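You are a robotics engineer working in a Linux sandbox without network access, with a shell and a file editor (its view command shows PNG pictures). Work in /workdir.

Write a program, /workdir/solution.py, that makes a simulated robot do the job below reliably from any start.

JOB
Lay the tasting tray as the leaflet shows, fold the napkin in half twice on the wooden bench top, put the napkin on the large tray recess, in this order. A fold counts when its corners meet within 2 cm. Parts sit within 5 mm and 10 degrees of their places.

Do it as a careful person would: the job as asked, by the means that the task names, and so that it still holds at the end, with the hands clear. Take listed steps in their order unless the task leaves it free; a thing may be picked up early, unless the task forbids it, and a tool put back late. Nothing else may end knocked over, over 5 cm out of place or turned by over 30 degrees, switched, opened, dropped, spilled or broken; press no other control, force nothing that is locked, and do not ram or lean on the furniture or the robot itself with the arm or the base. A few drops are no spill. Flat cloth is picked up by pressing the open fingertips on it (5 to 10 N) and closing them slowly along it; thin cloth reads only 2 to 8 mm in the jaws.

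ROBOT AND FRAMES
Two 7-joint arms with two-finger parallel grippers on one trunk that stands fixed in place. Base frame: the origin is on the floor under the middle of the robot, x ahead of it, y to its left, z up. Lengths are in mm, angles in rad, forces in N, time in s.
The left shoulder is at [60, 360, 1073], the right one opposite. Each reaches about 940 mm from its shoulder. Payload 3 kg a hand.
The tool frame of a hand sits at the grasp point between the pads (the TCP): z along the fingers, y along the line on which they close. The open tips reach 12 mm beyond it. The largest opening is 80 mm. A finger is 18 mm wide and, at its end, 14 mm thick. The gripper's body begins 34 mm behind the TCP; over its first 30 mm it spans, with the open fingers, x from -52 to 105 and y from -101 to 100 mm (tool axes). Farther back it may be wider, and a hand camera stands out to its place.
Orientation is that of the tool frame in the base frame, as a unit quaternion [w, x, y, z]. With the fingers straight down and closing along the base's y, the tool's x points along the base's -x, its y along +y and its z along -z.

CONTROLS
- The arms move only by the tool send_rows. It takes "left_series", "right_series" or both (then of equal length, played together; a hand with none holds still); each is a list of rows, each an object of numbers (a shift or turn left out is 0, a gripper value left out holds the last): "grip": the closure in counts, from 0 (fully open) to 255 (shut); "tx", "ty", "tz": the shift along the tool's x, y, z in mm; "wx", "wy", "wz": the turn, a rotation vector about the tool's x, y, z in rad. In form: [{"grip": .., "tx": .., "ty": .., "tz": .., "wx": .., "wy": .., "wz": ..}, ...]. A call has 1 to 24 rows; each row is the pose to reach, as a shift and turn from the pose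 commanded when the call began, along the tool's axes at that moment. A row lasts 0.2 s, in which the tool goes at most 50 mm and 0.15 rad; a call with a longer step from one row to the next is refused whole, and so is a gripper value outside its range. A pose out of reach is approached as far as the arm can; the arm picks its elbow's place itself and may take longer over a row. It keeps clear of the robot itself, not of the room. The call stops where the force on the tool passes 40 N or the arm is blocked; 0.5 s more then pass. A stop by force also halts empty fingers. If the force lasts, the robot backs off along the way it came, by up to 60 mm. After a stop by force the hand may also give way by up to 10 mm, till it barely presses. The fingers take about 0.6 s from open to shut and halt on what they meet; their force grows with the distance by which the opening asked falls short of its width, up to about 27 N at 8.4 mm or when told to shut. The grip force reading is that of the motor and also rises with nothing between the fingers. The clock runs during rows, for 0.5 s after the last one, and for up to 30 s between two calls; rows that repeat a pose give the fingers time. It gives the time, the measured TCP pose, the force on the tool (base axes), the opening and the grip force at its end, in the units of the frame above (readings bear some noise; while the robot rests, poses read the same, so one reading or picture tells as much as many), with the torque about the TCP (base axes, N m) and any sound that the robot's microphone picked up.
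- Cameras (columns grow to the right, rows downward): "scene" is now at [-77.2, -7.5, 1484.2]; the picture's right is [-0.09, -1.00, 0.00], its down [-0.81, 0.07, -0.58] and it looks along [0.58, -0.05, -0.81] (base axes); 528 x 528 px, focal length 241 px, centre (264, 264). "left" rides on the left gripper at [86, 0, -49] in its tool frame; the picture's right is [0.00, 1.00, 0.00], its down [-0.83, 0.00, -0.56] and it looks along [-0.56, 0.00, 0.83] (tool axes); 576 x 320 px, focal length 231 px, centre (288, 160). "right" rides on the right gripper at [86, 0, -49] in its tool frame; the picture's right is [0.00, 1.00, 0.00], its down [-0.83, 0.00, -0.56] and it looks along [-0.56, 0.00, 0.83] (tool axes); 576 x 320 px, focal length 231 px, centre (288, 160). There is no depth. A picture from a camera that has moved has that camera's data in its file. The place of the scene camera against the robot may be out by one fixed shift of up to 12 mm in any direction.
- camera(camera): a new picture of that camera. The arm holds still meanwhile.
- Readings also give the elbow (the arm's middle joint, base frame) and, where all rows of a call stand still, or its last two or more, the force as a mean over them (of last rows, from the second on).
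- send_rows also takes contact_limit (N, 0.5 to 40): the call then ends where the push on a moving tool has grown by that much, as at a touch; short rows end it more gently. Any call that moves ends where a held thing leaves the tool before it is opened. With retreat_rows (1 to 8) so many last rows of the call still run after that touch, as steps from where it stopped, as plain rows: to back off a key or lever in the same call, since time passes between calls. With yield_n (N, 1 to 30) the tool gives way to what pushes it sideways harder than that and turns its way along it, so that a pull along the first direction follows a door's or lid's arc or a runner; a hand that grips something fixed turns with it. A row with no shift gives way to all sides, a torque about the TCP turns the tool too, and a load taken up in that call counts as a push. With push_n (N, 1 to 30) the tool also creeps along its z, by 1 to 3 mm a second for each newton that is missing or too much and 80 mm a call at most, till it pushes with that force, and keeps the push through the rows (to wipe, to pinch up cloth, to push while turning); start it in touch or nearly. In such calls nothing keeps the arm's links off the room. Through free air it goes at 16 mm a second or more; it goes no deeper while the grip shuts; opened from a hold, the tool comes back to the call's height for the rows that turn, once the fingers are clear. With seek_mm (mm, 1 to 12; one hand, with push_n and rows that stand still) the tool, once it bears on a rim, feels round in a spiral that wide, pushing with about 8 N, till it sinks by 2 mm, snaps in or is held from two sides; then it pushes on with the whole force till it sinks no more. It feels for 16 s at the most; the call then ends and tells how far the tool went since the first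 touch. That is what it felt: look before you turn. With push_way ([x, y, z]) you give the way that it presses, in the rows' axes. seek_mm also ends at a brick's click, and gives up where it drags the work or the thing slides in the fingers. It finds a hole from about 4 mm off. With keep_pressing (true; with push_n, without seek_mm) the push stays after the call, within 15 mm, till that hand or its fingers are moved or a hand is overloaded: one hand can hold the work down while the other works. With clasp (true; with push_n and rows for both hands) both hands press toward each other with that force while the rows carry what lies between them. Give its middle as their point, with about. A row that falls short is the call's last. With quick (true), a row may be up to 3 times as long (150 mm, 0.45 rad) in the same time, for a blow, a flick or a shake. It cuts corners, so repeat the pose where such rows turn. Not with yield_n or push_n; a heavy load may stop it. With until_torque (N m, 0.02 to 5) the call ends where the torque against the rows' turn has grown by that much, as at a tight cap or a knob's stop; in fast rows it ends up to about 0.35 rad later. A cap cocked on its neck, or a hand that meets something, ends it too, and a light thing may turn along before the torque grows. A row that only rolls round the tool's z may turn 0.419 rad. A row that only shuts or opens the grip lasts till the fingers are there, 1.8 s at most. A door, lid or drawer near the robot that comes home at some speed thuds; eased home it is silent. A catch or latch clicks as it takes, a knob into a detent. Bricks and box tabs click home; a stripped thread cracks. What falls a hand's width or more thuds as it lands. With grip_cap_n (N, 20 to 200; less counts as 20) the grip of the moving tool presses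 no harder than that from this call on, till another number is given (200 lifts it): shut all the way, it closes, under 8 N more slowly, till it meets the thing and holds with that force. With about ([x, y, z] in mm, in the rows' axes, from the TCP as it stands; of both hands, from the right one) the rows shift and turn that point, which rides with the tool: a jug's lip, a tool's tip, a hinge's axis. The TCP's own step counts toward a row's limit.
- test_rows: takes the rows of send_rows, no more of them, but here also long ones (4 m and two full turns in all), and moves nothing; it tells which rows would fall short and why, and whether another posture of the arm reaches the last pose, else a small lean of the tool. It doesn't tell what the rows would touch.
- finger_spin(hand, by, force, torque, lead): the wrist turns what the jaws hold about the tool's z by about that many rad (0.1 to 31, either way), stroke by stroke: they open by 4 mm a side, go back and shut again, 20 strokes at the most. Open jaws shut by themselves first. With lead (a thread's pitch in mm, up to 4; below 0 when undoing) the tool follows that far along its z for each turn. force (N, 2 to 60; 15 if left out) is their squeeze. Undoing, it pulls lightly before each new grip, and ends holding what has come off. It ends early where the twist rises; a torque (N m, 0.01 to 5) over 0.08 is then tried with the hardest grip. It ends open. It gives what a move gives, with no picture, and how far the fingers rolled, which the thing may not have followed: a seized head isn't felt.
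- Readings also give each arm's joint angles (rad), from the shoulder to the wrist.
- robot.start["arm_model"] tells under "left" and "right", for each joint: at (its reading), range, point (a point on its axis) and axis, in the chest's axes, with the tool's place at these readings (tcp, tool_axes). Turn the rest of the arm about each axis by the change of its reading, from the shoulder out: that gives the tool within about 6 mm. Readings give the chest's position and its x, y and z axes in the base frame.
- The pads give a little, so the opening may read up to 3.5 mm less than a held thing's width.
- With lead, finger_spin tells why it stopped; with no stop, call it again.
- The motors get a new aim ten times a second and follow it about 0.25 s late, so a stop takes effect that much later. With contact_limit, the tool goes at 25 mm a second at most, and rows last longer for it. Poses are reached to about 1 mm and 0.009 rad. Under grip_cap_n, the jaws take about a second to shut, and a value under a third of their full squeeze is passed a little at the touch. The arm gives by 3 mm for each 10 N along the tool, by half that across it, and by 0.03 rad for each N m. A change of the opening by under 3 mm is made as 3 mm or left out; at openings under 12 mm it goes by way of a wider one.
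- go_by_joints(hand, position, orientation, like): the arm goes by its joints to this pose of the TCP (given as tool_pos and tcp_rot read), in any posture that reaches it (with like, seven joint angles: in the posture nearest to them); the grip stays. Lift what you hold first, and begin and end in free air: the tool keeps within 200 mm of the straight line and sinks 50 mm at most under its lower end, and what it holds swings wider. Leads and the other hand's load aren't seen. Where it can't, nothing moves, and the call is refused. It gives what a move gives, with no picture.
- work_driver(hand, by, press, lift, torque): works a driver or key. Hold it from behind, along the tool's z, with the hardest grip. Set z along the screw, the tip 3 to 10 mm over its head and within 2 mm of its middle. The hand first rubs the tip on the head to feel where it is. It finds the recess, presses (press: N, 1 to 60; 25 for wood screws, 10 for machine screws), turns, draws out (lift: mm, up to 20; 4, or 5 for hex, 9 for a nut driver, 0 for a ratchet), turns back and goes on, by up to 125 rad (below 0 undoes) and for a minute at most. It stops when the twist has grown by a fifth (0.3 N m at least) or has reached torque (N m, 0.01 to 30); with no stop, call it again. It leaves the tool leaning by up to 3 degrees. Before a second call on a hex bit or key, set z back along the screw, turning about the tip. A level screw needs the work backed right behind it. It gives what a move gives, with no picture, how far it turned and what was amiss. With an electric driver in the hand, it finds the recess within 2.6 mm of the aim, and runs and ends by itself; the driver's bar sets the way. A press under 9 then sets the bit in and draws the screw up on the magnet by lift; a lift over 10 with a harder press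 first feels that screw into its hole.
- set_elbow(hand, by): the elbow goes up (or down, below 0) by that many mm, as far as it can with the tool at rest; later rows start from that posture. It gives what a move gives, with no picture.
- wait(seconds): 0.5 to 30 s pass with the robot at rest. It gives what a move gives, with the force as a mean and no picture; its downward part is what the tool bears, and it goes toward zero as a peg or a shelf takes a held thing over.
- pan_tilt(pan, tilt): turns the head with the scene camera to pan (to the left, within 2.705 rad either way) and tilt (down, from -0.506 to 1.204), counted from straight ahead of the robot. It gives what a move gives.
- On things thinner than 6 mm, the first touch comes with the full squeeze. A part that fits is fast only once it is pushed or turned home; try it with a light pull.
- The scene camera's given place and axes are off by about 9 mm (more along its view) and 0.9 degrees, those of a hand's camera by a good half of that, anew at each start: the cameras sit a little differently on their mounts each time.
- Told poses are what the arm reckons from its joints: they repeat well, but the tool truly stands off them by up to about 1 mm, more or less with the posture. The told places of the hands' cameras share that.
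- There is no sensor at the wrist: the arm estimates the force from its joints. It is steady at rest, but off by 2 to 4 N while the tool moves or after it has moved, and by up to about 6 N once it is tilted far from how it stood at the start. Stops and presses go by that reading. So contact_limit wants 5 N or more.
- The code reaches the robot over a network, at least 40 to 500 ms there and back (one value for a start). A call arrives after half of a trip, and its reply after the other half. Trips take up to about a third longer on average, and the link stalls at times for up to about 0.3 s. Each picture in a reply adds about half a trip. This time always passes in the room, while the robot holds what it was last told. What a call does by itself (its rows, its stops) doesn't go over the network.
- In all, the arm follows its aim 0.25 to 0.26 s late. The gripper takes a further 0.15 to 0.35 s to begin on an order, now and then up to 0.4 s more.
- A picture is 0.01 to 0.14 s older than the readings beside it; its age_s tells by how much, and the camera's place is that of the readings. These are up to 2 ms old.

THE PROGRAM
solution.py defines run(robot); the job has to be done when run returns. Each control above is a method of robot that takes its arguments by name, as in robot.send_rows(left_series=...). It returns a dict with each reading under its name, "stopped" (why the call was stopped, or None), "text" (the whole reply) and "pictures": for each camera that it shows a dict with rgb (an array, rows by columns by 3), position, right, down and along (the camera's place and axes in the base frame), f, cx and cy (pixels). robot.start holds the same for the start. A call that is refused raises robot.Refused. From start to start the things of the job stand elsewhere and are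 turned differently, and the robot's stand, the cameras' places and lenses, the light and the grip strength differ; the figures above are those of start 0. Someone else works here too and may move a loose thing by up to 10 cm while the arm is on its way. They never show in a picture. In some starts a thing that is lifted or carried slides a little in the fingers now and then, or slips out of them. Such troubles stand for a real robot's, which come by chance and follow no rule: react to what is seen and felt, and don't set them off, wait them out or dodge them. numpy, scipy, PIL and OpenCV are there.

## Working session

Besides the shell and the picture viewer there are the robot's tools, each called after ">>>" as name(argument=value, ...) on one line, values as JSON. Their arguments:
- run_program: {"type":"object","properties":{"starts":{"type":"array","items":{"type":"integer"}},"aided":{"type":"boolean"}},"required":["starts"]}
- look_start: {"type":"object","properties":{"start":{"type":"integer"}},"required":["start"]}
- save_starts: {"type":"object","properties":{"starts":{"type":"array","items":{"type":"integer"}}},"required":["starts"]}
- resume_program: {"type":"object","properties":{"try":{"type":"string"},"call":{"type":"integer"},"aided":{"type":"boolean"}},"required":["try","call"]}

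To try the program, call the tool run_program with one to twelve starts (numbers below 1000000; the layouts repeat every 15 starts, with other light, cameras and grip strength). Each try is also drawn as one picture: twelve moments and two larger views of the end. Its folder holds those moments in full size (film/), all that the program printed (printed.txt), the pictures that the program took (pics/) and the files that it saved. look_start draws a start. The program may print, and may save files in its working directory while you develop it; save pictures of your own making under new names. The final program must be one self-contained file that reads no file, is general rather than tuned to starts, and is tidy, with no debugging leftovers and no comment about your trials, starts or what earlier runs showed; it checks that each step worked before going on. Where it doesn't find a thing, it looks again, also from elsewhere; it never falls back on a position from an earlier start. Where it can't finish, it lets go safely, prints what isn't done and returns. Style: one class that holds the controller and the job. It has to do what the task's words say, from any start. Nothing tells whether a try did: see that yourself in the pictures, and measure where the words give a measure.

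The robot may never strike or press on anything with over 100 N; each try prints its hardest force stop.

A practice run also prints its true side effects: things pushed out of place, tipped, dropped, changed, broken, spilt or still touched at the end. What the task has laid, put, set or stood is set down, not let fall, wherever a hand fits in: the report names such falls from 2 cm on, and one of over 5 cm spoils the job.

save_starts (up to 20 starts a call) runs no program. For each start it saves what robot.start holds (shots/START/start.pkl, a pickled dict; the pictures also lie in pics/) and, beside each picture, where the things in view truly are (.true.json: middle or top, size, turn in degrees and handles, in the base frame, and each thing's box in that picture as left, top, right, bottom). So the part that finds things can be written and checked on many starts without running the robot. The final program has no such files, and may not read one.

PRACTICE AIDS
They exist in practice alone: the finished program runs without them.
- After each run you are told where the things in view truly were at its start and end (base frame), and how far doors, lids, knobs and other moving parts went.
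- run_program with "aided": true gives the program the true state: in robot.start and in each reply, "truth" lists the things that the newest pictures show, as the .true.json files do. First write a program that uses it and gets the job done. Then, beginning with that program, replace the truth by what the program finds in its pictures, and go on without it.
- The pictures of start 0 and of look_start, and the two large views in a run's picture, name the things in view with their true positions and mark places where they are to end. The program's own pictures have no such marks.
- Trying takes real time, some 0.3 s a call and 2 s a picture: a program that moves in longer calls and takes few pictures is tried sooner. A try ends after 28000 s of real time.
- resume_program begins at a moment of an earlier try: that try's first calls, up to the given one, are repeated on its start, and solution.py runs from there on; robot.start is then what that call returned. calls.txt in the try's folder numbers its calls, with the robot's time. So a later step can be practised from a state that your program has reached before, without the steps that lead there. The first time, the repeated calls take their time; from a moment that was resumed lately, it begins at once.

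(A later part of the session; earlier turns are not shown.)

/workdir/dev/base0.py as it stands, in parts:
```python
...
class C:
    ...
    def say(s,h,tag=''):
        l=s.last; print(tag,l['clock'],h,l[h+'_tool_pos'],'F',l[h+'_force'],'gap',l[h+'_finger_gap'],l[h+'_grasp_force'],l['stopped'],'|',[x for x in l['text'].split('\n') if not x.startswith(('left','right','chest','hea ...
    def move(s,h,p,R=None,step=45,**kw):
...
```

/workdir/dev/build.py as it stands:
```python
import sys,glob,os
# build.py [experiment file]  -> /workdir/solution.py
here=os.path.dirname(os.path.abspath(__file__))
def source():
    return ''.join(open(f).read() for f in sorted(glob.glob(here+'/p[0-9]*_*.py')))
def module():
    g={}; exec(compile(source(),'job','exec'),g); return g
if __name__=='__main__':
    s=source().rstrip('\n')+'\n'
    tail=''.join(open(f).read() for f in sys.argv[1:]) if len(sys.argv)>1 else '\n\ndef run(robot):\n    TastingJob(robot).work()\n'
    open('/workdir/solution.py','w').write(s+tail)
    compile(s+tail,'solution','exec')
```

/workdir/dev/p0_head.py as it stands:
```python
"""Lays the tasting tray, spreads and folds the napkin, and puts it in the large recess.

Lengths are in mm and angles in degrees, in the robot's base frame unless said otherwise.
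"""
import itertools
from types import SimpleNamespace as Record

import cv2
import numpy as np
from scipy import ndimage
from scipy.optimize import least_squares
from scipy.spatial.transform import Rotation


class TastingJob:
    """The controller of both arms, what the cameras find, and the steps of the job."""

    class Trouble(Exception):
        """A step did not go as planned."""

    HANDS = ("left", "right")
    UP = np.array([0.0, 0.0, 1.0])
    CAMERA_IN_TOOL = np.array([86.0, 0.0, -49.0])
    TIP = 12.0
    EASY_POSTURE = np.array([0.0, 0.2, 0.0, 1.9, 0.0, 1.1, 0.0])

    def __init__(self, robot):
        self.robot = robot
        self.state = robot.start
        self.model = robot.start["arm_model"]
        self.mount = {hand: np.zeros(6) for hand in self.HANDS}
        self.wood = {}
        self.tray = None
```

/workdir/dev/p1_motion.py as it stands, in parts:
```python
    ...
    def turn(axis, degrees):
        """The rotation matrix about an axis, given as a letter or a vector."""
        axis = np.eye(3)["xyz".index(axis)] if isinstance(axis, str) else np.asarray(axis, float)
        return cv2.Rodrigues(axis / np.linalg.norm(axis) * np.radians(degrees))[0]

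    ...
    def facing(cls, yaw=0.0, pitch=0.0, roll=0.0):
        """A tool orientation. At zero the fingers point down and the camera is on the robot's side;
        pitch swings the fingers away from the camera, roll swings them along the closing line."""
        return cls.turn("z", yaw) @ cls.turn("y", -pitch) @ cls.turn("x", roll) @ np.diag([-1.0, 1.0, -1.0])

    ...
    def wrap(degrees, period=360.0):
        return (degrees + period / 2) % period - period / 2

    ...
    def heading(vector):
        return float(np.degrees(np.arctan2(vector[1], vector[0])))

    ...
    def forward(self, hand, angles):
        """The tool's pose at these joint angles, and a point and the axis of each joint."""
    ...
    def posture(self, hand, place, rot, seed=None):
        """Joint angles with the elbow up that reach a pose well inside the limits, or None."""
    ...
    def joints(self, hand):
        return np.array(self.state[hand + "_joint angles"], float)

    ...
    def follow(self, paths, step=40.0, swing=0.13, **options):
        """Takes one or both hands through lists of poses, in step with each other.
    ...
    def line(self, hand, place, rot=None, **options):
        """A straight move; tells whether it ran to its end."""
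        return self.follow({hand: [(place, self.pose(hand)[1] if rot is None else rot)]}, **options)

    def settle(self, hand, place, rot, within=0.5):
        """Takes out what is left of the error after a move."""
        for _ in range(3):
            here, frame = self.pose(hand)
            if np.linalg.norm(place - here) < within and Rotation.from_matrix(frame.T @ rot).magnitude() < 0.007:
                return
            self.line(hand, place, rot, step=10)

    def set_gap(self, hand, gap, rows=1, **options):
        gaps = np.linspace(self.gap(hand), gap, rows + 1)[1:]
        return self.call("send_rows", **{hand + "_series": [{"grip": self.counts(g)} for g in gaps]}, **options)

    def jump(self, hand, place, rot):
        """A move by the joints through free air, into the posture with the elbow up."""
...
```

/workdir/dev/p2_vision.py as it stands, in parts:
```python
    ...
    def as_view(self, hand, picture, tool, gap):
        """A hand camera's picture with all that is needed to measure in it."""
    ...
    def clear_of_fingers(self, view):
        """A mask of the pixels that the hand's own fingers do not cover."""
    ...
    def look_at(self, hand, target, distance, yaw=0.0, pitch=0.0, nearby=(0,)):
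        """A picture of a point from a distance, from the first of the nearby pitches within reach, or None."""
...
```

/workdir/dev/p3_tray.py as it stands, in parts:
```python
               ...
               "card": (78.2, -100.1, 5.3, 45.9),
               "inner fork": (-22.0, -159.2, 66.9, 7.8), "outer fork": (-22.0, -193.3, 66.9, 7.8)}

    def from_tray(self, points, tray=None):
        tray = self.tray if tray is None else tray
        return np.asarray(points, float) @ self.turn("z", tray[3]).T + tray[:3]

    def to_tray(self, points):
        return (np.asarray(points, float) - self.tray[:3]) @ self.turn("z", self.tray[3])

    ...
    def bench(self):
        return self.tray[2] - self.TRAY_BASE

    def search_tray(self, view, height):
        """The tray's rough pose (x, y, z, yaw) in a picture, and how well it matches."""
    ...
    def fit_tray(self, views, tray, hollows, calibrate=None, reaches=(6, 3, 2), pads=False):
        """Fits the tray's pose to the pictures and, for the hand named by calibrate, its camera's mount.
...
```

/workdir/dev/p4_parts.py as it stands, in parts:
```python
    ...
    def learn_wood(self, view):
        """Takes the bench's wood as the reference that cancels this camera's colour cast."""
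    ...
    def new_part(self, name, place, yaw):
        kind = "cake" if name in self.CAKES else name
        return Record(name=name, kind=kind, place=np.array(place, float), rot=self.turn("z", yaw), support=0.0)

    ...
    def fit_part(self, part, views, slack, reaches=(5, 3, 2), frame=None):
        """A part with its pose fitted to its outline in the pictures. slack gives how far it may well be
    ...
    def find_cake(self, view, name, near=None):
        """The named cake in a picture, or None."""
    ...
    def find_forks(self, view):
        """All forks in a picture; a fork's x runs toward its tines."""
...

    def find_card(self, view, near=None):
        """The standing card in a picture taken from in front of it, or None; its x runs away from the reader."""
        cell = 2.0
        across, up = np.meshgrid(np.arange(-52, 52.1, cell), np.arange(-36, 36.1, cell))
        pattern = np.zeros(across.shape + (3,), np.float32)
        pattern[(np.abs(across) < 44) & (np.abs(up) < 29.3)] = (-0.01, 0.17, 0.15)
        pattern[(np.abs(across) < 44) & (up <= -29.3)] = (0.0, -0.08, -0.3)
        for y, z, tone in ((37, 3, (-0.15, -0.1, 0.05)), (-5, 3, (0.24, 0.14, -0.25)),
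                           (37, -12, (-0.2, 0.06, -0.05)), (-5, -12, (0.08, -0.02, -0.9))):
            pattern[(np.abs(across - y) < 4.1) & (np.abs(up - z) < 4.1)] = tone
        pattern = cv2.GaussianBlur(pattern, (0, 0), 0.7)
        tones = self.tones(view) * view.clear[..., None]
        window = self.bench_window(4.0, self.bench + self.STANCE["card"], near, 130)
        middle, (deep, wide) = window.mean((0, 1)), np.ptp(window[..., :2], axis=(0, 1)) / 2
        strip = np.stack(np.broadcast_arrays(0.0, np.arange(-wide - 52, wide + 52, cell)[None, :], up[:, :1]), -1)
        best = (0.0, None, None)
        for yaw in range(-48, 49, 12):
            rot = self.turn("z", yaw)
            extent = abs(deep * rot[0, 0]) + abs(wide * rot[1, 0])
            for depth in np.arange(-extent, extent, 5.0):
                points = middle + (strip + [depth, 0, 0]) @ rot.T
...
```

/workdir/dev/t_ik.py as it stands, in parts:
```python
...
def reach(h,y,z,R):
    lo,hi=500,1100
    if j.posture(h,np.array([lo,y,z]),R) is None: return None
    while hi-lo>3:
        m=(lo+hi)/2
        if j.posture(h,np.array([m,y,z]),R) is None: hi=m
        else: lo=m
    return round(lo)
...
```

View /tmp/a.png

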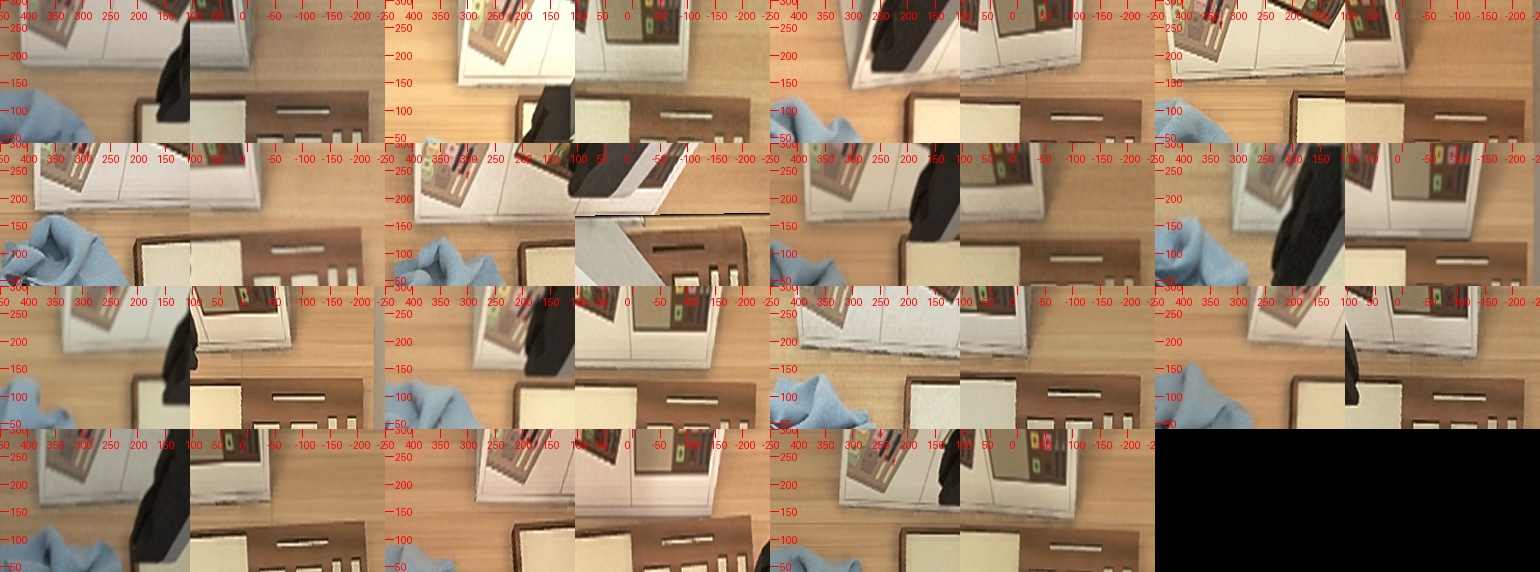

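```bash
cd /workdir/dev; cat >> p1_motion.py <<'EOF'
    def hand_boxes(self, gap):
        """The fingers, body and camera as boxes (low corner, high corner) in the tool's frame."""
        boxes = [((-52, -101, -140), (45, 101, -34)), ((0, -32, -140), (106, 32, -34))]
        for top, end, thick in ((-6, self.TIP, 14), (-12, -6, 18), (-18, -12, 22), (-34, -18, 30)):
            boxes += [((-10, gap / 2, top), (10, gap / 2 + thick, end)), ((-10, -gap / 2 - thick, top), (10, -gap / 2, end))]
        return np.array(boxes, float)

    def hand_depth(self, rot, gap=80.0, boxes=slice(None)):
        """How far the lowest point of the hand lies below the TCP."""
        low, high = np.moveaxis(self.hand_boxes(gap)[boxes], 1, 0)
        return float(np.maximum(-low * rot[2], -high * rot[2]).sum(1).max())

    def clearance(self, place, rot, gap, points):
        """The least distance from the hand to any of the points; below zero where one is inside it."""
        if len(points) == 0:
            return np.inf
        low, high = np.moveaxis(self.hand_boxes(gap), 1, 0)
        local = ((points - place) @ rot)[:, None]
        outside = np.maximum(low - local, local - high)
        return float((np.linalg.norm(np.maximum(outside, 0), axis=-1) + np.minimum(outside.max(-1), 0)).min())

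    def travel(self, hand, place, rot):
        """Takes an empty hand to a pose, passing above all that stands on the bench."""
        place = np.asarray(place, float)
        if self.posture(hand, place, rot) is None:
            return False
        here, frame = self.pose(hand)
        ceiling = (self.bench if self.tray is not None else place[2] - 300) + 85
        floor = ceiling + max(self.hand_depth(rot), self.hand_depth(frame))
        spin = self.posture(hand, place, rot, self.joints(hand))
        near = (spin is not None and np.linalg.norm(place - here) < 250 and abs(self.joints(hand)[2]) < 0.7
                and np.abs(spin - self.joints(hand)).max() < 1.2)
        floor += 0 if near else 35
        above = [np.r_[point[:2], max(point[2], floor)] for point in (here, place)]
        if near:
            return self.follow({hand: [(above[0], frame), (above[1], rot), (place, rot)]})
        if here[2] < floor - 1:
            self.line(hand, above[0], frame)
        if not self.jump(hand, above[1], rot):
            return False
        return above[1][2] < place[2] + 1 or self.line(hand, place, rot)

    def park(self, hand):
        """Takes a hand out of the other one's way."""
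        home = np.array([430.0, 450.0 if hand == "left" else -450.0, 1030.0])
        if np.linalg.norm(self.pose(hand)[0] - home) > 20 and not self.travel(hand, home, self.facing()):
            self.follow({hand: [(np.r_[self.pose(hand)[0][:2], home[2]], self.pose(hand)[1]), (home, self.facing())]})

    def take_turn(self, hand):
        self.park("right" if hand == "left" else "left")

EOF
cat > p5_lay.py <<'EOF'
    # ------------------------------------------------------------------ looking round

    def calibrate(self):
        """Finds the tray and measures on it how the two hand cameras sit on their mounts."""
        self.take_turn("right")
        hollows = list(self.HOLLOWS)
        found = []
        for camera in ((630, -220, 1070), (600, -60, 1070), (640, -400, 1070), (560, -220, 1120)):
            rot = self.facing(0, -15)
            if self.travel("right", np.array(camera) - rot @ self.CAMERA_IN_TOOL, rot):
                view = self.shoot("right")
                found += [(*self.search_tray(view, height), view) for height in (720, 750, 780)]
                if max(match for _, match, _ in found) > 0.62:
                    break
        tray, match, view = max(found, key=lambda entry: entry[1], default=(None, 0, None))
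        if match < 0.45:
            raise self.Trouble("the tray is not in sight")
        views = [view]
        tray, _ = self.fit_tray(views, tray, hollows, "right", (8, 4))
        for spot, distance, yaw, pitch in (((-50, -90), 210, 0, -15), ((-20, -90), 200, 80, 0),
                                           ((-20, -90), 190, 0, 5), ((-20, -90), 200, -80, 0)):
            view = self.look_at("right", self.from_tray((*spot, 0), tray), distance, yaw, pitch, (0, 10, 20))
            if view is not None:
                views.append(view)
                tray, _ = self.fit_tray(views, tray, hollows, "right", (10, 5, 3))
        tray, share = self.fit_tray(views, tray, hollows, "right", (4, 2), pads=True)
        if share < 0.7:
            raise self.Trouble("the tray could not be measured")
        self.tray = tray
        self.learn_wood(views[0])
        self.take_turn("left")
        others = []
        for spot, distance, yaw, pitch in (((-60, 330), 340, 0, -15), ((-30, 150), 290, -30, 12),
                                           ((-40, 170), 230, -70, 10)):
            view = self.look_at("left", self.from_tray((*spot, 0)), distance, yaw, pitch, (0, 8, 16, 24))
            if view is not None:
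                others.append(view)
                self.fit_tray(views + others, tray, hollows, "left", (10, 6, 3))
        if not others:
            raise self.Trouble("the left hand cannot look at the tray")
        self.fit_tray(views + others, tray, hollows, "left", (4, 2), pads=True)
        self.learn_wood(others[0])
        for view in views + others:
            view.clear = self.clear_of_fingers(view)
        return [views[0], others[0]]

    def free_hollows(self):
        return [name for name in self.HOLLOWS if name not in self.laid]

    def track_tray(self, view):
        """Updates the tray's pose from a picture; tells whether the tray is about where it was."""
        tray, share = self.fit_tray([view], self.tray, self.free_hollows(), reaches=(7, 3, 2))
        if share > 0.6 and np.linalg.norm(tray[:2] - self.tray[:2]) < 12 and abs(tray[3] - self.tray[3]) < 3:
            self.tray = np.r_[tray[:2], self.tray[2], tray[3]]
            return True
        return False

    def refind_tray(self):
        """Looks for the tray afresh, in case it has been moved."""
        for distance, pitch in ((330, -12), (300, 0)):
            view = self.look_at("right", self.from_tray((-40, -20, 0)), distance, 0, pitch, (0, 10, 20))
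            if view is None:
                continue
            if self.track_tray(view):
                return
            tray, match = self.search_tray(view, self.tray[2])
            tray, share = self.fit_tray([view], tray, self.free_hollows(), reaches=(8, 4, 2))
            if match > 0.4 and share > 0.6:
                self.tray = np.r_[tray[:2], self.tray[2], tray[3]]
                return
        raise self.Trouble("the tray is not in sight")

    def nearer_hand(self, point):
        return "left" if point[1] > 20 else "right"

    def note_parts(self, view):
        """Enters the loose cakes and forks that a picture shows."""
        for name in self.CAKES:
            cake = None if name in self.laid else self.find_cake(view, name)
            if cake is not None and (name not in self.loose or cake.support > self.loose[name].support
                                     or np.linalg.norm(cake.place - self.loose[name].place) > 20):
                self.loose[name] = cake
        slots = [slot for slot in ("inner fork", "outer fork") if slot not in self.laid]
        forks = [fork for fork in self.find_forks(view) if not self.is_laid(fork)]
        known = [self.loose[slot] for slot in slots if slot in self.loose]
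        forks += [old for old in known if all(np.linalg.norm(old.place - new.place) > 15 for new in forks)]
        self.loose.update(zip(slots, forks))

    def is_laid(self, part):
        return any(np.linalg.norm(part.place - other.place) < 12 for other in self.laid.values())

    def search_for(self, slot):
        """Looks over the bench, from one place after another, until the part for this slot is found."""
        last = self.loose.pop(slot, None)
        spots = [self.from_tray((x, y, 0)) for x, y in ((-150, 380), (-150, 150), (-150, -120), (-20, 380),
                                                        (-20, -60), (-150, 520), (-220, 250), (-220, -120))]
        if last is not None:
            spots = [last.place] + sorted(spots, key=lambda spot: np.linalg.norm(spot - last.place))
        elif slot != "card":
            spots.sort(key=lambda spot: abs(spot[1] - self.tray[1] + (100 if "fork" in slot else -150)))
        for spot in spots:
            hand = self.nearer_hand(spot)
            self.take_turn(hand)
            spot = np.r_[spot[:2], self.bench + 20]
            view = self.look_at(hand, spot, 270, 0, 10 if slot == "card" else -12, (0, 10, 20))
            if view is None:
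                continue
            if slot == "card":
                card = self.find_card(view, spot, 190)
                self.loose.update({slot: card} if card is not None else {})
            else:
                self.note_parts(view)
            if slot in self.loose:
                return
        raise self.Trouble(f"the {slot} is not in sight")

    def spot_part(self, view, part):
        """The same part in a new picture, wherever near its last place it now is, or None."""
        if part.kind == "cake":
            return self.find_cake(view, part.name, part.place)
        if part.kind == "card":
            return self.find_card(view, part.place)
        forks = [fork for fork in self.find_forks(view) if not self.is_laid(fork)]
        fork = min(forks, key=lambda fork: np.linalg.norm(fork.place - part.place), default=None)
        if fork is not None and not fork.sure and fork.rot[:, 0] @ part.rot[:, 0] < -0.8:
            fork.rot = fork.rot @ self.turn("z", 180)
        return fork

    LYING_SLACK = {"cake": np.array([8, 8, 5, 7, 7, 20.0]), "fork": np.array([8, 8, 3, 2, 2, 20.0]),
                   "card": np.array([8, 8, 3, 0.5, 0.5, 20.0])}

    def inspect(self, slot):
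        """Measures a loose part from close by, from two sides."""
        for _ in range(3):
            if slot not in self.loose:
                self.search_for(slot)
            part = self.loose[slot]
            hand = self.nearer_hand(part.place)
            self.take_turn(hand)
            if part.kind == "card":
                ahead = self.heading(part.rot[:, 0])
                angles = ((ahead - 25, 5, 180), (ahead + 25, 5, 180))
            else:
                angles = ((-45, -8, 185), (45, -8, 185))
            views = []
            for yaw, pitch, distance in angles:
                view = self.look_at(hand, part.place, distance, yaw, pitch, (0, 12, 24))
                seen = None if view is None else self.spot_part(view, part)
                if seen is not None:
                    views = (views if np.linalg.norm(seen.place - part.place) < 12 else []) + [view]
                    part = self.loose[slot] = seen
            if len(views) == 2:
                self.loose[slot] = self.fit_part(part, views, self.LYING_SLACK[part.kind])
                return self.loose[slot]
            if not views:
                self.search_for(slot)
        if slot in self.loose and views:
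            return self.loose[slot]
        raise self.Trouble(f"the {slot} could not be measured")

    # ------------------------------------------------------------------ planning a grasp

    def surface_points(self, part):
        half = np.array(self.SHAPES[part.kind][0]) - (0.7 if part.kind == "cake" else 0)
        axes = [np.linspace(-h, h, 2 + int(h / 2.5)) for h in half]
        return part.place + np.array(list(itertools.product(*axes))) @ part.rot.T

    def obstacles(self, without=None):
        """Points on all that a hand must keep clear of: the other parts, the tray's rim and the leaflet."""
        parts = [part for slot, part in {**self.loose, **self.laid}.items() if slot != without]
        rim = [(x, y, 5.0) for x in (-106, 106) for y in range(-210, 211, 6)]
        rim += [(x, y, 5.0) for y in (-209, 209) for x in range(-108, 109, 6)]
        leaflet = [(135 + 0.55 * z, y, z) for z in range(0, 260, 20) for y in range(-150, 451, 20)]
        return np.concatenate([self.from_tray(rim + leaflet)] + [self.surface_points(part) for part in parts])

    def holds(self, part):
        """The ways to hold a part, as (cost, TCP in the part's frame, tool orientation in the part's frame)."""
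        if part.kind == "cake":
            options = [(0.25 * z, (0, 0, 11 + z), yaw, pitch) for z in (0, 4, 8) for yaw in (0, 90, 180, 270)
                       for pitch in (0, 8, 16, 24, -8, -16, -24)]
        elif part.kind == "fork":
            options = [(0.05 * abs(x - 25) + yaw / 90, (x, 0, 9.5), yaw, pitch) for x in (25, 12, 0) for yaw in (0, 180)
                       for pitch in (0, 8, -8)]
        else:
            options = [(0.0, (0, 0, 22), yaw, pitch) for yaw in (90, -90) for pitch in (0, 8, 16, 24, -8, -16, -24)]
        return [(cost + abs(pitch) / 8, np.array(spot, float), self.facing(yaw, pitch)) for cost, spot, yaw, pitch in options]

    @staticmethod
    def tool_for(place, rot, hold):
        """The tool's pose when a part that is held so has this pose."""
        return place + rot @ hold[0], rot @ hold[1]

    WIDTH = {"cake": 41.5, "fork": 11.5, "card": 1.2}
    RELEASE_GAP = {"cake": 48.0, "fork": 17.0, "card": 14.0}

    def seat(self, slot):
        """The pose of a part that sits in its hollow."""
        kind = "cake" if slot in self.CAKES else slot.split()[-1]
        x, y = self.HOLLOWS[slot][:2]
        part = self.new_part("fork" if kind == "fork" else slot,
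                             self.from_tray((x - (27 if kind == "fork" else 0), y, self.STANCE[kind])), self.tray[3])
        return part

    def leaning_card(self, lean, shift=0.0, lift=0.0):
        """The card's pose when it leans toward the robot on the near edge of its foot, at the slot's near wall."""
        x, y, half, _ = self.HOLLOWS["card"]
        pivot = (x - half + 0.4 + self.TRAY_DEPTH * np.tan(np.radians(lean)) + shift, y, lift)
        rot = self.turn("z", self.tray[3]) @ self.turn("y", -lean)
        return self.from_tray(pivot) + rot @ np.array([4.3, 0, self.STANCE["card"]]), rot

    def goals(self, slot, relay):
        """Where a part may be put down, as (cost, place, orientation, lean): its seat, or else
        a spot in the large recess that both hands reach."""
        seat = self.seat(slot)
        if relay:
            return [(abs(yaw) / 60, self.from_tray((x, y, self.STANCE[seat.kind])), self.turn("z", yaw), 0)
                    for x, y in ((-45, 145), (-10, 100))
                    for yaw in (range(-180, 180, 30) if seat.kind != "card" else (0, 25, -25, 50))]
        if seat.kind == "card":
            return [(lean / 4, seat.place, seat.rot, lean) for lean in (14, 18, 22, 25)]
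        return [(0.0, seat.place, seat.rot @ self.turn("z", yaw), 0)
                for yaw in ((0, 90, 180, 270) if seat.kind == "cake" else (0,))]

    def reaches(self, hand, place, rot, lift):
        angles = self.posture(hand, place, rot)
        return angles is not None and self.posture(hand, place + lift * self.UP, rot, angles) is not None

    def plan_move(self, slot, hand, relay):
        """The best way for a hand to pick a part up and put it down, or None."""
        part = self.loose[slot]
        rot = part.rot if part.rot[2, 2] < np.cos(np.radians(5)) else self.turn("z", self.heading(part.rot[:, 0]))
        others = self.obstacles(slot)
        width = self.WIDTH[part.kind]
        options = []
        for cost, *hold in self.holds(part):
            place, frame = self.tool_for(part.place, rot, hold)
            if place[2] - self.hand_depth(frame, boxes=slice(0, 2)) < self.bench + 12:
                continue
            room, gap = max((min(self.clearance(place, frame, width + extra, others), 6) + extra / 6, width + extra)
                            for extra in (8, 14, 22))
            room -= (gap - width) / 6
            cost += 0.5 * (6 - room) + (10 if room < 0 else 0)
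            for extra, there, turned, lean in self.goals(slot, relay):
                end, end_frame = self.tool_for(there, turned, hold)
                end_frame = self.turn(turned[:, 1], -lean) @ end_frame
                if part.kind == "cake" and not relay:
                    extra += abs(self.heading(-end_frame[:, 0])) / 60
                options.append((cost + extra, Record(hold=hold, pick=(place, frame), gap=gap, goal=(there, turned),
                                                     lean=lean, end=(end, end_frame))))
        checked = {}
        for cost, plan in sorted(options, key=lambda option: option[0]):
            if cost > 25:
                break
            for pose, lift in ((plan.pick, 70), (plan.end, 45)):
                key = np.round(np.r_[pose[0], pose[1].ravel()], 2).tobytes()
                if key not in checked:
                    checked[key] = self.reaches(hand, *pose, lift) and (
                        pose is plan.pick or self.clearance(*pose, self.RELEASE_GAP[part.kind], others) > -0.5)
                if not checked[key]:
                    break
            else:
                plan.cost = cost
                return plan
        return None

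    # ------------------------------------------------------------------ picking and placing

    HELD_SLACK = {"cake": np.array([4, 0.7, 4, 0.7, 7, 0.7]), "fork": np.array([4, 0.7, 1.5, 0.7, 5, 0.7]),
                  "card": np.array([2, 0.3, 2, 0.3, 2, 0.3])}

    def holding(self, hand, part):
        return abs(self.gap(hand) - self.WIDTH[part.kind] + 1) < 4.5 and self.state[hand + "_grasp_force"] > 5

    def pick(self, slot, hand, plan):
        """Takes hold of a part; tells whether it was still there and is now in the fingers."""
        part = self.loose[slot]
        place, rot = plan.pick
        self.take_turn(hand)
        self.set_gap(hand, 80)
        if not self.travel(hand, place + 70 * self.UP, rot):
            return False
        view = self.shoot(hand)
        if part.kind != "card":
            seen = self.fit_part(part, [view], self.LYING_SLACK[part.kind] * [1, 1, 0.1, 0.1, 0.1, 1], (4, 2))
            if seen.support < 0.4 or np.linalg.norm(seen.place - part.place) > 3.5:
                return False
            place = place + (seen.place - part.place) / 2
        self.follow({hand: [(place + 45 * self.UP, rot, plan.gap), (place + 40 * self.UP, rot, plan.gap)]})
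        self.settle(hand, place + 40 * self.UP, rot)
        if not self.line(hand, place, rot, step=5, contact_limit=9) and self.pose(hand)[0][2] > place[2] + 2.5:
            self.line(hand, place + 70 * self.UP, rot)
            return False
        self.set_gap(hand, 0, grip_cap_n=20)
        self.call("wait", seconds=0.5)
        if not self.holding(hand, part):
            self.set_gap(hand, plan.gap)
            self.line(hand, place + 70 * self.UP, rot)
            return False
        here, frame = self.pose(hand)
        plan.hold = (plan.hold[0] + plan.hold[1] @ (frame.T @ (here - place) * [1, 0, 1]), plan.hold[1])
        return True

    def held_part(self, hand, part, hold):
        """A part with the pose that it has if it is still held so."""
        place, frame = self.pose(hand)
        rot = frame @ hold[1].T
        return Record(**{**vars(part), "place": place - rot @ hold[0], "rot": rot})

    def measure_hold(self, hand, part, hold, view):
        """How a part now sits in the fingers."""
        if not self.holding(hand, part):
            raise self.Trouble(f"the {part.name} slipped out of the fingers")
        place, frame = self.pose(hand)
        if part.kind == "card":
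            return hold
        held = self.fit_part(self.held_part(hand, part, hold), [view], self.HELD_SLACK[part.kind], (6, 3, 2, 2), frame)
        if held.support < 0.25:
            return hold
        return held.rot.T @ (place - held.place), held.rot.T @ frame

    def carry(self, slot, hand, hold, place, rot):
        """Carries a held part to a pose of the tool, no higher than what is in the way calls for."""
        part = self.loose[slot]
        here, frame = self.pose(hand)
        points = self.obstacles(slot)
        points = points[self.to_tray(points)[:, 0] < 125]
        way = (place - here)[:2]
        along = np.clip((points[:, :2] - here[:2]) @ way / max(way @ way, 1.0), 0, 1)
        aside = np.linalg.norm(points[:, :2] - here[:2] - along[:, None] * way, axis=1)
        below = hold[0][2] + self.STANCE[part.kind]
        body = max(self.hand_depth(r, boxes=slice(0, 2)) for r in (frame, rot))
        height = max(points[aside < (105 if part.kind == "fork" else 65), 2].max(initial=self.bench + 14) + below + 10,
                     points[aside < 120, 2].max(initial=self.bench) + body + 10, here[2] + 12, place[2])
        start, end = np.r_[here[:2], height], np.r_[place[:2], height]
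        spin = Rotation.from_matrix(frame.T @ rot).as_rotvec()
        wrist = self.posture(hand, place, rot)
        path = [(end, rot), (place, rot)]
        if wrist is not None and np.linalg.norm(spin) > 1 and abs(wrist[6] - self.joints(hand)[6]) > 2.2:
            change = np.degrees(wrist[6] - self.joints(hand)[6]) * np.sign(self.forward(hand, wrist)[3][6, 2])
            path.insert(0, ((start + end) / 2, self.turn("z", change / 2) @ frame))
        return self.line(hand, start, frame, step=12) and self.follow({hand: path}, step=25, swing=0.11)

    def put_down(self, slot, hand, plan, relay):
        """Carries a held part to its goal, sets it down there and lets go."""
        part, hold = self.loose[slot], plan.hold
        turned = self.turn("z", self.tray[3]).T @ plan.goal[1]

        def target(lift, shift=0.0):
            if plan.lean:
                return self.tool_for(*self.leaning_card(plan.lean, shift, lift), hold)
            place = plan.goal[0] if relay else self.seat(slot).place
            return self.tool_for(place + lift * self.UP, self.turn("z", self.tray[3]) @ turned, hold)

        if not self.carry(slot, hand, hold, *target(40 if part.kind != "card" else 25, 3)):
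            raise self.Trouble(f"the way of the {part.name} was blocked")
        for lift in (12, 7):
            view = self.shoot(hand)
            hold = self.measure_hold(hand, part, hold, view)
            if not relay and lift > 10:
                self.track_tray(view)
            self.line(hand, *target(lift, 2.5), step=10, contact_limit=12)
        self.settle(hand, *target(7, 2.5), within=0.4)
        if plan.lean:
            self.line(hand, *target(1.9, 2.5), step=2, contact_limit=9)
            self.line(hand, *target(1.9, 0.2), step=1)
        self.line(hand, *target(-0.3), step=2, contact_limit=9)
        self.set_gap(hand, self.RELEASE_GAP[part.kind])
        here, frame = self.pose(hand)
        if plan.lean:
            here = self.tool_for(self.seat(slot).place, self.seat(slot).rot, hold)[0]
            self.line(hand, here, frame, step=3)
        self.loose[slot] = self.held_part(hand, part, hold)
        self.line(hand, here + 25 * self.UP, frame, step=8)
        self.line(hand, here + 60 * self.UP, frame)

    def check_seated(self, slot):
        """Looks whether a part sits in its hollow, and enters it as laid or loose."""
        seat = self.seat(slot)
        angles = ((-20, 12, 190), (20, 12, 190)) if seat.kind == "card" else ((-30, -5, 170), (30, -5, 170))
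        views = [self.look_at("right", seat.place, distance, yaw, pitch, (0, 12, 24)) for yaw, pitch, distance in angles]
        views = [view for view in views if view is not None]
        self.laid[slot] = seat
        if not views or not self.track_tray(views[-1]):
            self.refind_tray()
        seat = self.seat(slot)
        slack = np.array([8, 8, 2, 8, 8, 10.0]) if seat.kind != "fork" else np.array([8, 8, 3, 1, 6, 10.0])
        part = self.fit_part(seat, views, slack, (6, 3, 2, 2))
        off = (part.place - seat.place) @ seat.rot
        askew = np.degrees(Rotation.from_matrix(seat.rot.T @ part.rot).magnitude())
        seen = part.support > 0.45 or (part.kind == "cake" and part.pearls == len(views) > 0)
        self.report = (off, askew, part.support)
        if seen and np.linalg.norm(off[:2]) < 3.4 and abs(off[2]) < 2.6 and askew < 7:
            self.laid[slot] = part
            self.loose.pop(slot, None)
            return True
        del self.laid[slot]
        self.loose[slot] = part
        return False

    def let_go(self, hand):
        """Sets down whatever the hand still holds, opens it and lifts it clear."""
        here, frame = self.pose(hand)
        if self.state[hand + "_grasp_force"] > 5 and self.gap(hand) > 0.5:
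            self.line(hand, np.r_[here[:2], self.bench + self.hand_depth(frame) + 1], frame, step=5, contact_limit=7)
        self.set_gap(hand, min(self.gap(hand) + 14, 80))
        here, frame = self.pose(hand)
        self.line(hand, np.r_[here[:2], max(here[2], self.bench + 130)], frame, step=20)
        self.set_gap(hand, 80)

    def lay(self, slot):
        """Brings one part into its hollow, by way of the large recess where one grasp will not do."""
        for _ in range(7):
            self.inspect(slot)
            options = [(self.plan_move(slot, "right", False), "right", False)]
            if options[0][0] is None or options[0][0].cost > 9:
                options += [(self.plan_move(slot, hand, True), hand, True) for hand in self.HANDS]
            options = [option for option in options if option[0] is not None]
            if not options:
                raise self.Trouble(f"the {slot} is out of reach")
            plan, hand, relay = min(options, key=lambda option: option[0].cost + 6 * option[2])
            if not self.pick(slot, hand, plan):
                continue
            try:
                self.put_down(slot, hand, plan, relay)
            except self.Trouble:
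                self.loose[slot] = self.held_part(hand, self.loose[slot], plan.hold)
                self.let_go(hand)
                continue
            if not relay and self.check_seated(slot):
                return
        raise self.Trouble(f"the {slot} does not sit in its place")

    def lay_tray(self, views):
        """The leaflet's steps: the four cakes, the card, the two forks."""
        for view in views:
            self.note_parts(view)
        for slot in self.CAKES + ("card",):
            if slot not in self.loose:
                self.search_for(slot)
        while cakes := [name for name in self.CAKES if name not in self.laid]:
            plans = {name: self.plan_move(name, "right", False) for name in cakes if name in self.loose}
            self.lay(min(cakes, key=lambda name: plans[name].cost if plans.get(name) else 99))
        for slot in ("card", "inner fork", "outer fork"):
            self.lay(slot)

EOF
sed -i 's/^        self.tray = None/        self.tray = None\n        self.loose = {}\n        self.laid = {}/' p0_head.py
sed -i 's/def find_card(self, view, near=None):/def find_card(self, view, near, reach=110):/; s/self.STANCE\["card"\], near, 130)/self.STANCE["card"], near, reach)/' p4_parts.py
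cat > e_log.py <<'EOF'


import pickle, traceback, time, os
np.set_printoptions(precision=1, suppress=True, linewidth=170)
class Dev(TastingJob):
    out = None
    def log(self, *a):
        if Dev.out is None: Dev.out = open('log.txt', 'w')
        print('%.0f' % self.state['clock'], *a, file=Dev.out, flush=True)
    def shoot(self, hand):
        o = self.robot.camera(camera=hand)
        v = self.as_view(hand, o['pictures'][hand], self.pose(hand), self.gap(hand))
        v.truth = o.get('truth', [])
        self.last_truth = v.truth
        self.shots = getattr(self, 'shots', [])
        import inspect
        tag = '/'.join(f.function for f in inspect.stack()[1:5] if f.function not in ('look_at', 'wrapped', 'run', '<listcomp>'))
        v.index = len(self.shots)
        self.shots.append(dict(hand=hand, pic=o['pictures'][hand], tool=v.tool, gap=v.gap, truth=v.truth, tag=tag, clock=self.state['clock'],
                               tray=None if self.tray is None else self.tray.copy(), other=self.pose('left' if hand == 'right' else 'right')))
        nap = [t for t in v.truth if t['name'] == 'napkin']
        if nap and getattr(self, 'show_napkin', False): self.log('   shot', v.index, hand, tag, np.array(nap[0]['own_corners']).astype(int).tolist(), nap[0]['lies_open'])
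        return v
    def call(self, control, **a):
        ok = super().call(control, **a)
        if not ok: self.log('  STOP', self.state['stopped'][:90])
        extra = [x for x in self.state['text'].split('\n') if not x.startswith(('left', 'right', 'chest', 'head', 'clock', 'stopped'))]
        if extra: self.log('  TEXT', str(extra)[:200])
        return ok
    def truth_of(self, part):
        key = {'cake': 'petit', 'fork': 'fork', 'card': 'card'}[part.kind]
        c = part.place + (27 * part.rot[:, 0] if part.kind == 'fork' else -4.4 * part.rot[:, 2] if part.kind == 'card' else 0)
        T = [t for t in self.last_truth if key in t['name']]
        if not T: return ''
        t = min(T, key=lambda t: np.linalg.norm(t['centre'] - c))
        return 'err %s yaw %.0f tilt %s/%.0f' % (c - t['centre'], self.wrap(self.heading(part.rot[:, 0]) - t['yaw'] - 90, 90), t['tilt'], np.degrees(np.arccos(min(1, part.rot[2, 2]))))
    def inspect(self, slot):
        p = super().inspect(slot); self.log('inspect', slot, p.place, '%.2f' % p.support, self.truth_of(p)); return p
    def search_for(self, slot):
        self.log('search', slot); super().search_for(slot)
    def pick(self, slot, hand, plan):
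        ok = super().pick(slot, hand, plan)
        self.log('pick', slot, hand, ok, 'cost %.1f' % plan.cost, plan.hold[0], 'pitch %.0f' % np.degrees(np.arcsin(plan.hold[1][2, 0])), 'lean', plan.lean, 'gap', self.gap(hand), self.state[hand + '_grasp_force']); return ok
    def measure_hold(self, hand, part, hold, view):
        try: h = super().measure_hold(hand, part, hold, view)
        except self.Trouble as e: self.log('TROUBLE', e); raise
        self.log('  hold', h[0], 'turn', np.degrees(Rotation.from_matrix(hold[1].T @ h[1]).as_rotvec()), self.gap(hand), 'before', self.truth_of(self.held_part(hand, part, hold)), 'after', self.truth_of(self.held_part(hand, part, h))); return h
    def check_seated(self, slot):
        ok = super().check_seated(slot); self.log('seated', slot, ok, self.report[0], '%.1f %.2f' % self.report[1:], self.truth_of(self.laid[slot] if ok else self.loose[slot])); return ok
    def dump(self):
        pickle.dump(dict(shots=getattr(self, 'shots', []), mount=self.mount, tray=self.tray, wood=self.wood, laid=self.laid, extra=getattr(self, 'extra', None)), open('dump.pkl', 'wb'))
EOF
cat > e_lay.py <<'EOF'


def run(robot):
    j = Dev(robot)
    try:
        j.lay_tray(j.calibrate())
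        j.park('right')
        j.log('LAID')
    except Exception:
        j.log(traceback.format_exc())
    j.dump()
EOF
python3 build.py e_log.py e_lay.py
```

```text
(no output)
```

>>> run_program(starts=[0,1], aided=true)

```text
start 0: the program ran to its end; ended at 346 s after 266 calls; force stops 0; side effects: none; picture: runs/006_start0/film.png
truly, at the start (base frame, mm): tasting tray middle [801.0, -197.0, 747.0], turned -90.0 degrees; flavour card middle [612.0, 190.0, 773.0], turned -82.0 degrees; iced petit four middle [612.0, -121.0, 763.0], turned -117.0 degrees; iced petit four middle [702.0, 166.0, 758.0], turned -60.0 degrees; iced petit four middle [611.0, -215.0, 763.0], turned 45.0 degrees; iced petit four middle [672.0, 90.0, 761.0], turned -90.0 degrees; cake fork middle [572.0, -366.0, 746.0], turned 0.0 degrees; cake fork middle [639.0, -364.0, 746.0], turned 15.0 degrees; napkin middle [824.0, 244.0, 758.0], its own corners [[816.0, 341.0, 741.0], [766.0, 268.0, 741.0], [832.0, 112.0, 741.0], [938.0, 290.0, 741.0]], 35% lying open; wooden bench top top [874.0, 370.0, 740.0], turned -90.0 degrees; large tray recess top [802.0, -95.0, 749.0], turned -90.0 degrees; clothes peg middle [642.0, 395.0, 748.0], turned -10.0 degrees; sample plate middle [635.0, -83.0, 743.0], turned -90.0 degrees
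truly, at the end (base frame, mm): tasting tray middle [801.0, -197.0, 747.0], turned -90.0 degrees; flavour card middle [612.0, 190.0, 773.0], turned -82.0 degrees; iced petit four middle [811.0, -241.0, 766.0], turned 180.0 degrees; iced petit four middle [702.0, 166.0, 758.0], turned -60.0 degrees; iced petit four middle [740.0, -239.0, 769.0], turned -1.0 degrees; iced petit four middle [672.0, 90.0, 761.0], turned -90.0 degrees; cake fork middle [572.0, -366.0, 746.0], turned 0.0 degrees; cake fork middle [639.0, -364.0, 746.0], turned 15.0 degrees; napkin middle [824.0, 244.0, 758.0], its own corners [[816.0, 341.0, 741.0], [766.0, 268.0, 741.0], [832.0, 112.0, 741.0], [938.0, 290.0, 741.0]], 35% lying open; wooden bench top top [874.0, 370.0, 740.0], turned -90.0 degrees; large tray recess top [802.0, -95.0, 749.0], turned -90.0 degrees; sample plate middle [635.0, -83.0, 743.0], turned -90.0 degrees; clothes peg middle [642.0, 395.0, 748.0], turned -10.0 degrees; leaflet middle [1075.0, 7.0, 873.0], turned -91.0 degrees

start 1: the program ran to its end; ended at 632 s after 390 calls; force stops 1, the hardest at 42 N; side effects: tas brown broken; picture: runs/006_start1/film.png
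truly, at the start (base frame, mm): tasting tray middle [841.0, -161.0, 747.0], turned -91.0 degrees; flavour card middle [689.0, 194.0, 773.0], turned -77.0 degrees; iced petit four middle [628.0, -146.0, 763.0], turned 91.0 degrees; iced petit four middle [603.0, 19.0, 761.0], turned -89.0 degrees; iced petit four middle [671.0, -231.0, 763.0], turned 85.0 degrees; iced petit four middle [628.0, -49.0, 763.0], turned 78.0 degrees; cake fork middle [594.0, -339.0, 746.0], turned 163.0 degrees; cake fork middle [692.0, -365.0, 746.0], turned 1.0 degrees; napkin middle [769.0, 231.0, 757.0], its own corners [[746.0, 321.0, 742.0], [732.0, 242.0, 749.0], [831.0, 117.0, 741.0], [781.0, 278.0, 761.0]], 25% lying open; wooden bench top top [874.0, 370.0, 740.0], turned -90.0 degrees; large tray recess top [843.0, -59.0, 749.0], turned -91.0 degrees; clothes peg middle [642.0, 395.0, 748.0], turned -10.0 degrees; sample plate middle [654.0, -90.0, 743.0], turned -91.0 degrees
truly, at the end (base frame, mm): tasting tray middle [839.0, -161.0, 747.0], turned -91.0 degrees; flavour card middle [689.0, 194.0, 773.0], turned -77.0 degrees; iced petit four middle [628.0, -146.0, 763.0], turned 91.0 degrees; iced petit four middle [848.0, -271.0, 767.0], turned 89.0 degrees; iced petit four middle [779.0, -201.0, 766.0], turned 89.0 degrees; iced petit four middle [788.0, -269.0, 765.0], turned -91.0 degrees; cake fork middle [594.0, -339.0, 746.0], turned 163.0 degrees; cake fork middle [692.0, -365.0, 746.0], turned 1.0 degrees; napkin middle [769.0, 231.0, 757.0], its own corners [[746.0, 321.0, 742.0], [732.0, 242.0, 749.0], [831.0, 117.0, 741.0], [781.0, 278.0, 761.0]], 25% lying open; wooden bench top top [874.0, 370.0, 740.0], turned -90.0 degrees; large tray recess top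 [842.0, -59.0, 749.0], turned -91.0 degrees; sample plate middle [654.0, -90.0, 743.0], turned -92.0 degrees; clothes peg middle [642.0, 395.0, 748.0], turned -10.0 degrees; leaflet middle [1085.0, -53.0, 873.0], turned -90.0 degrees
```

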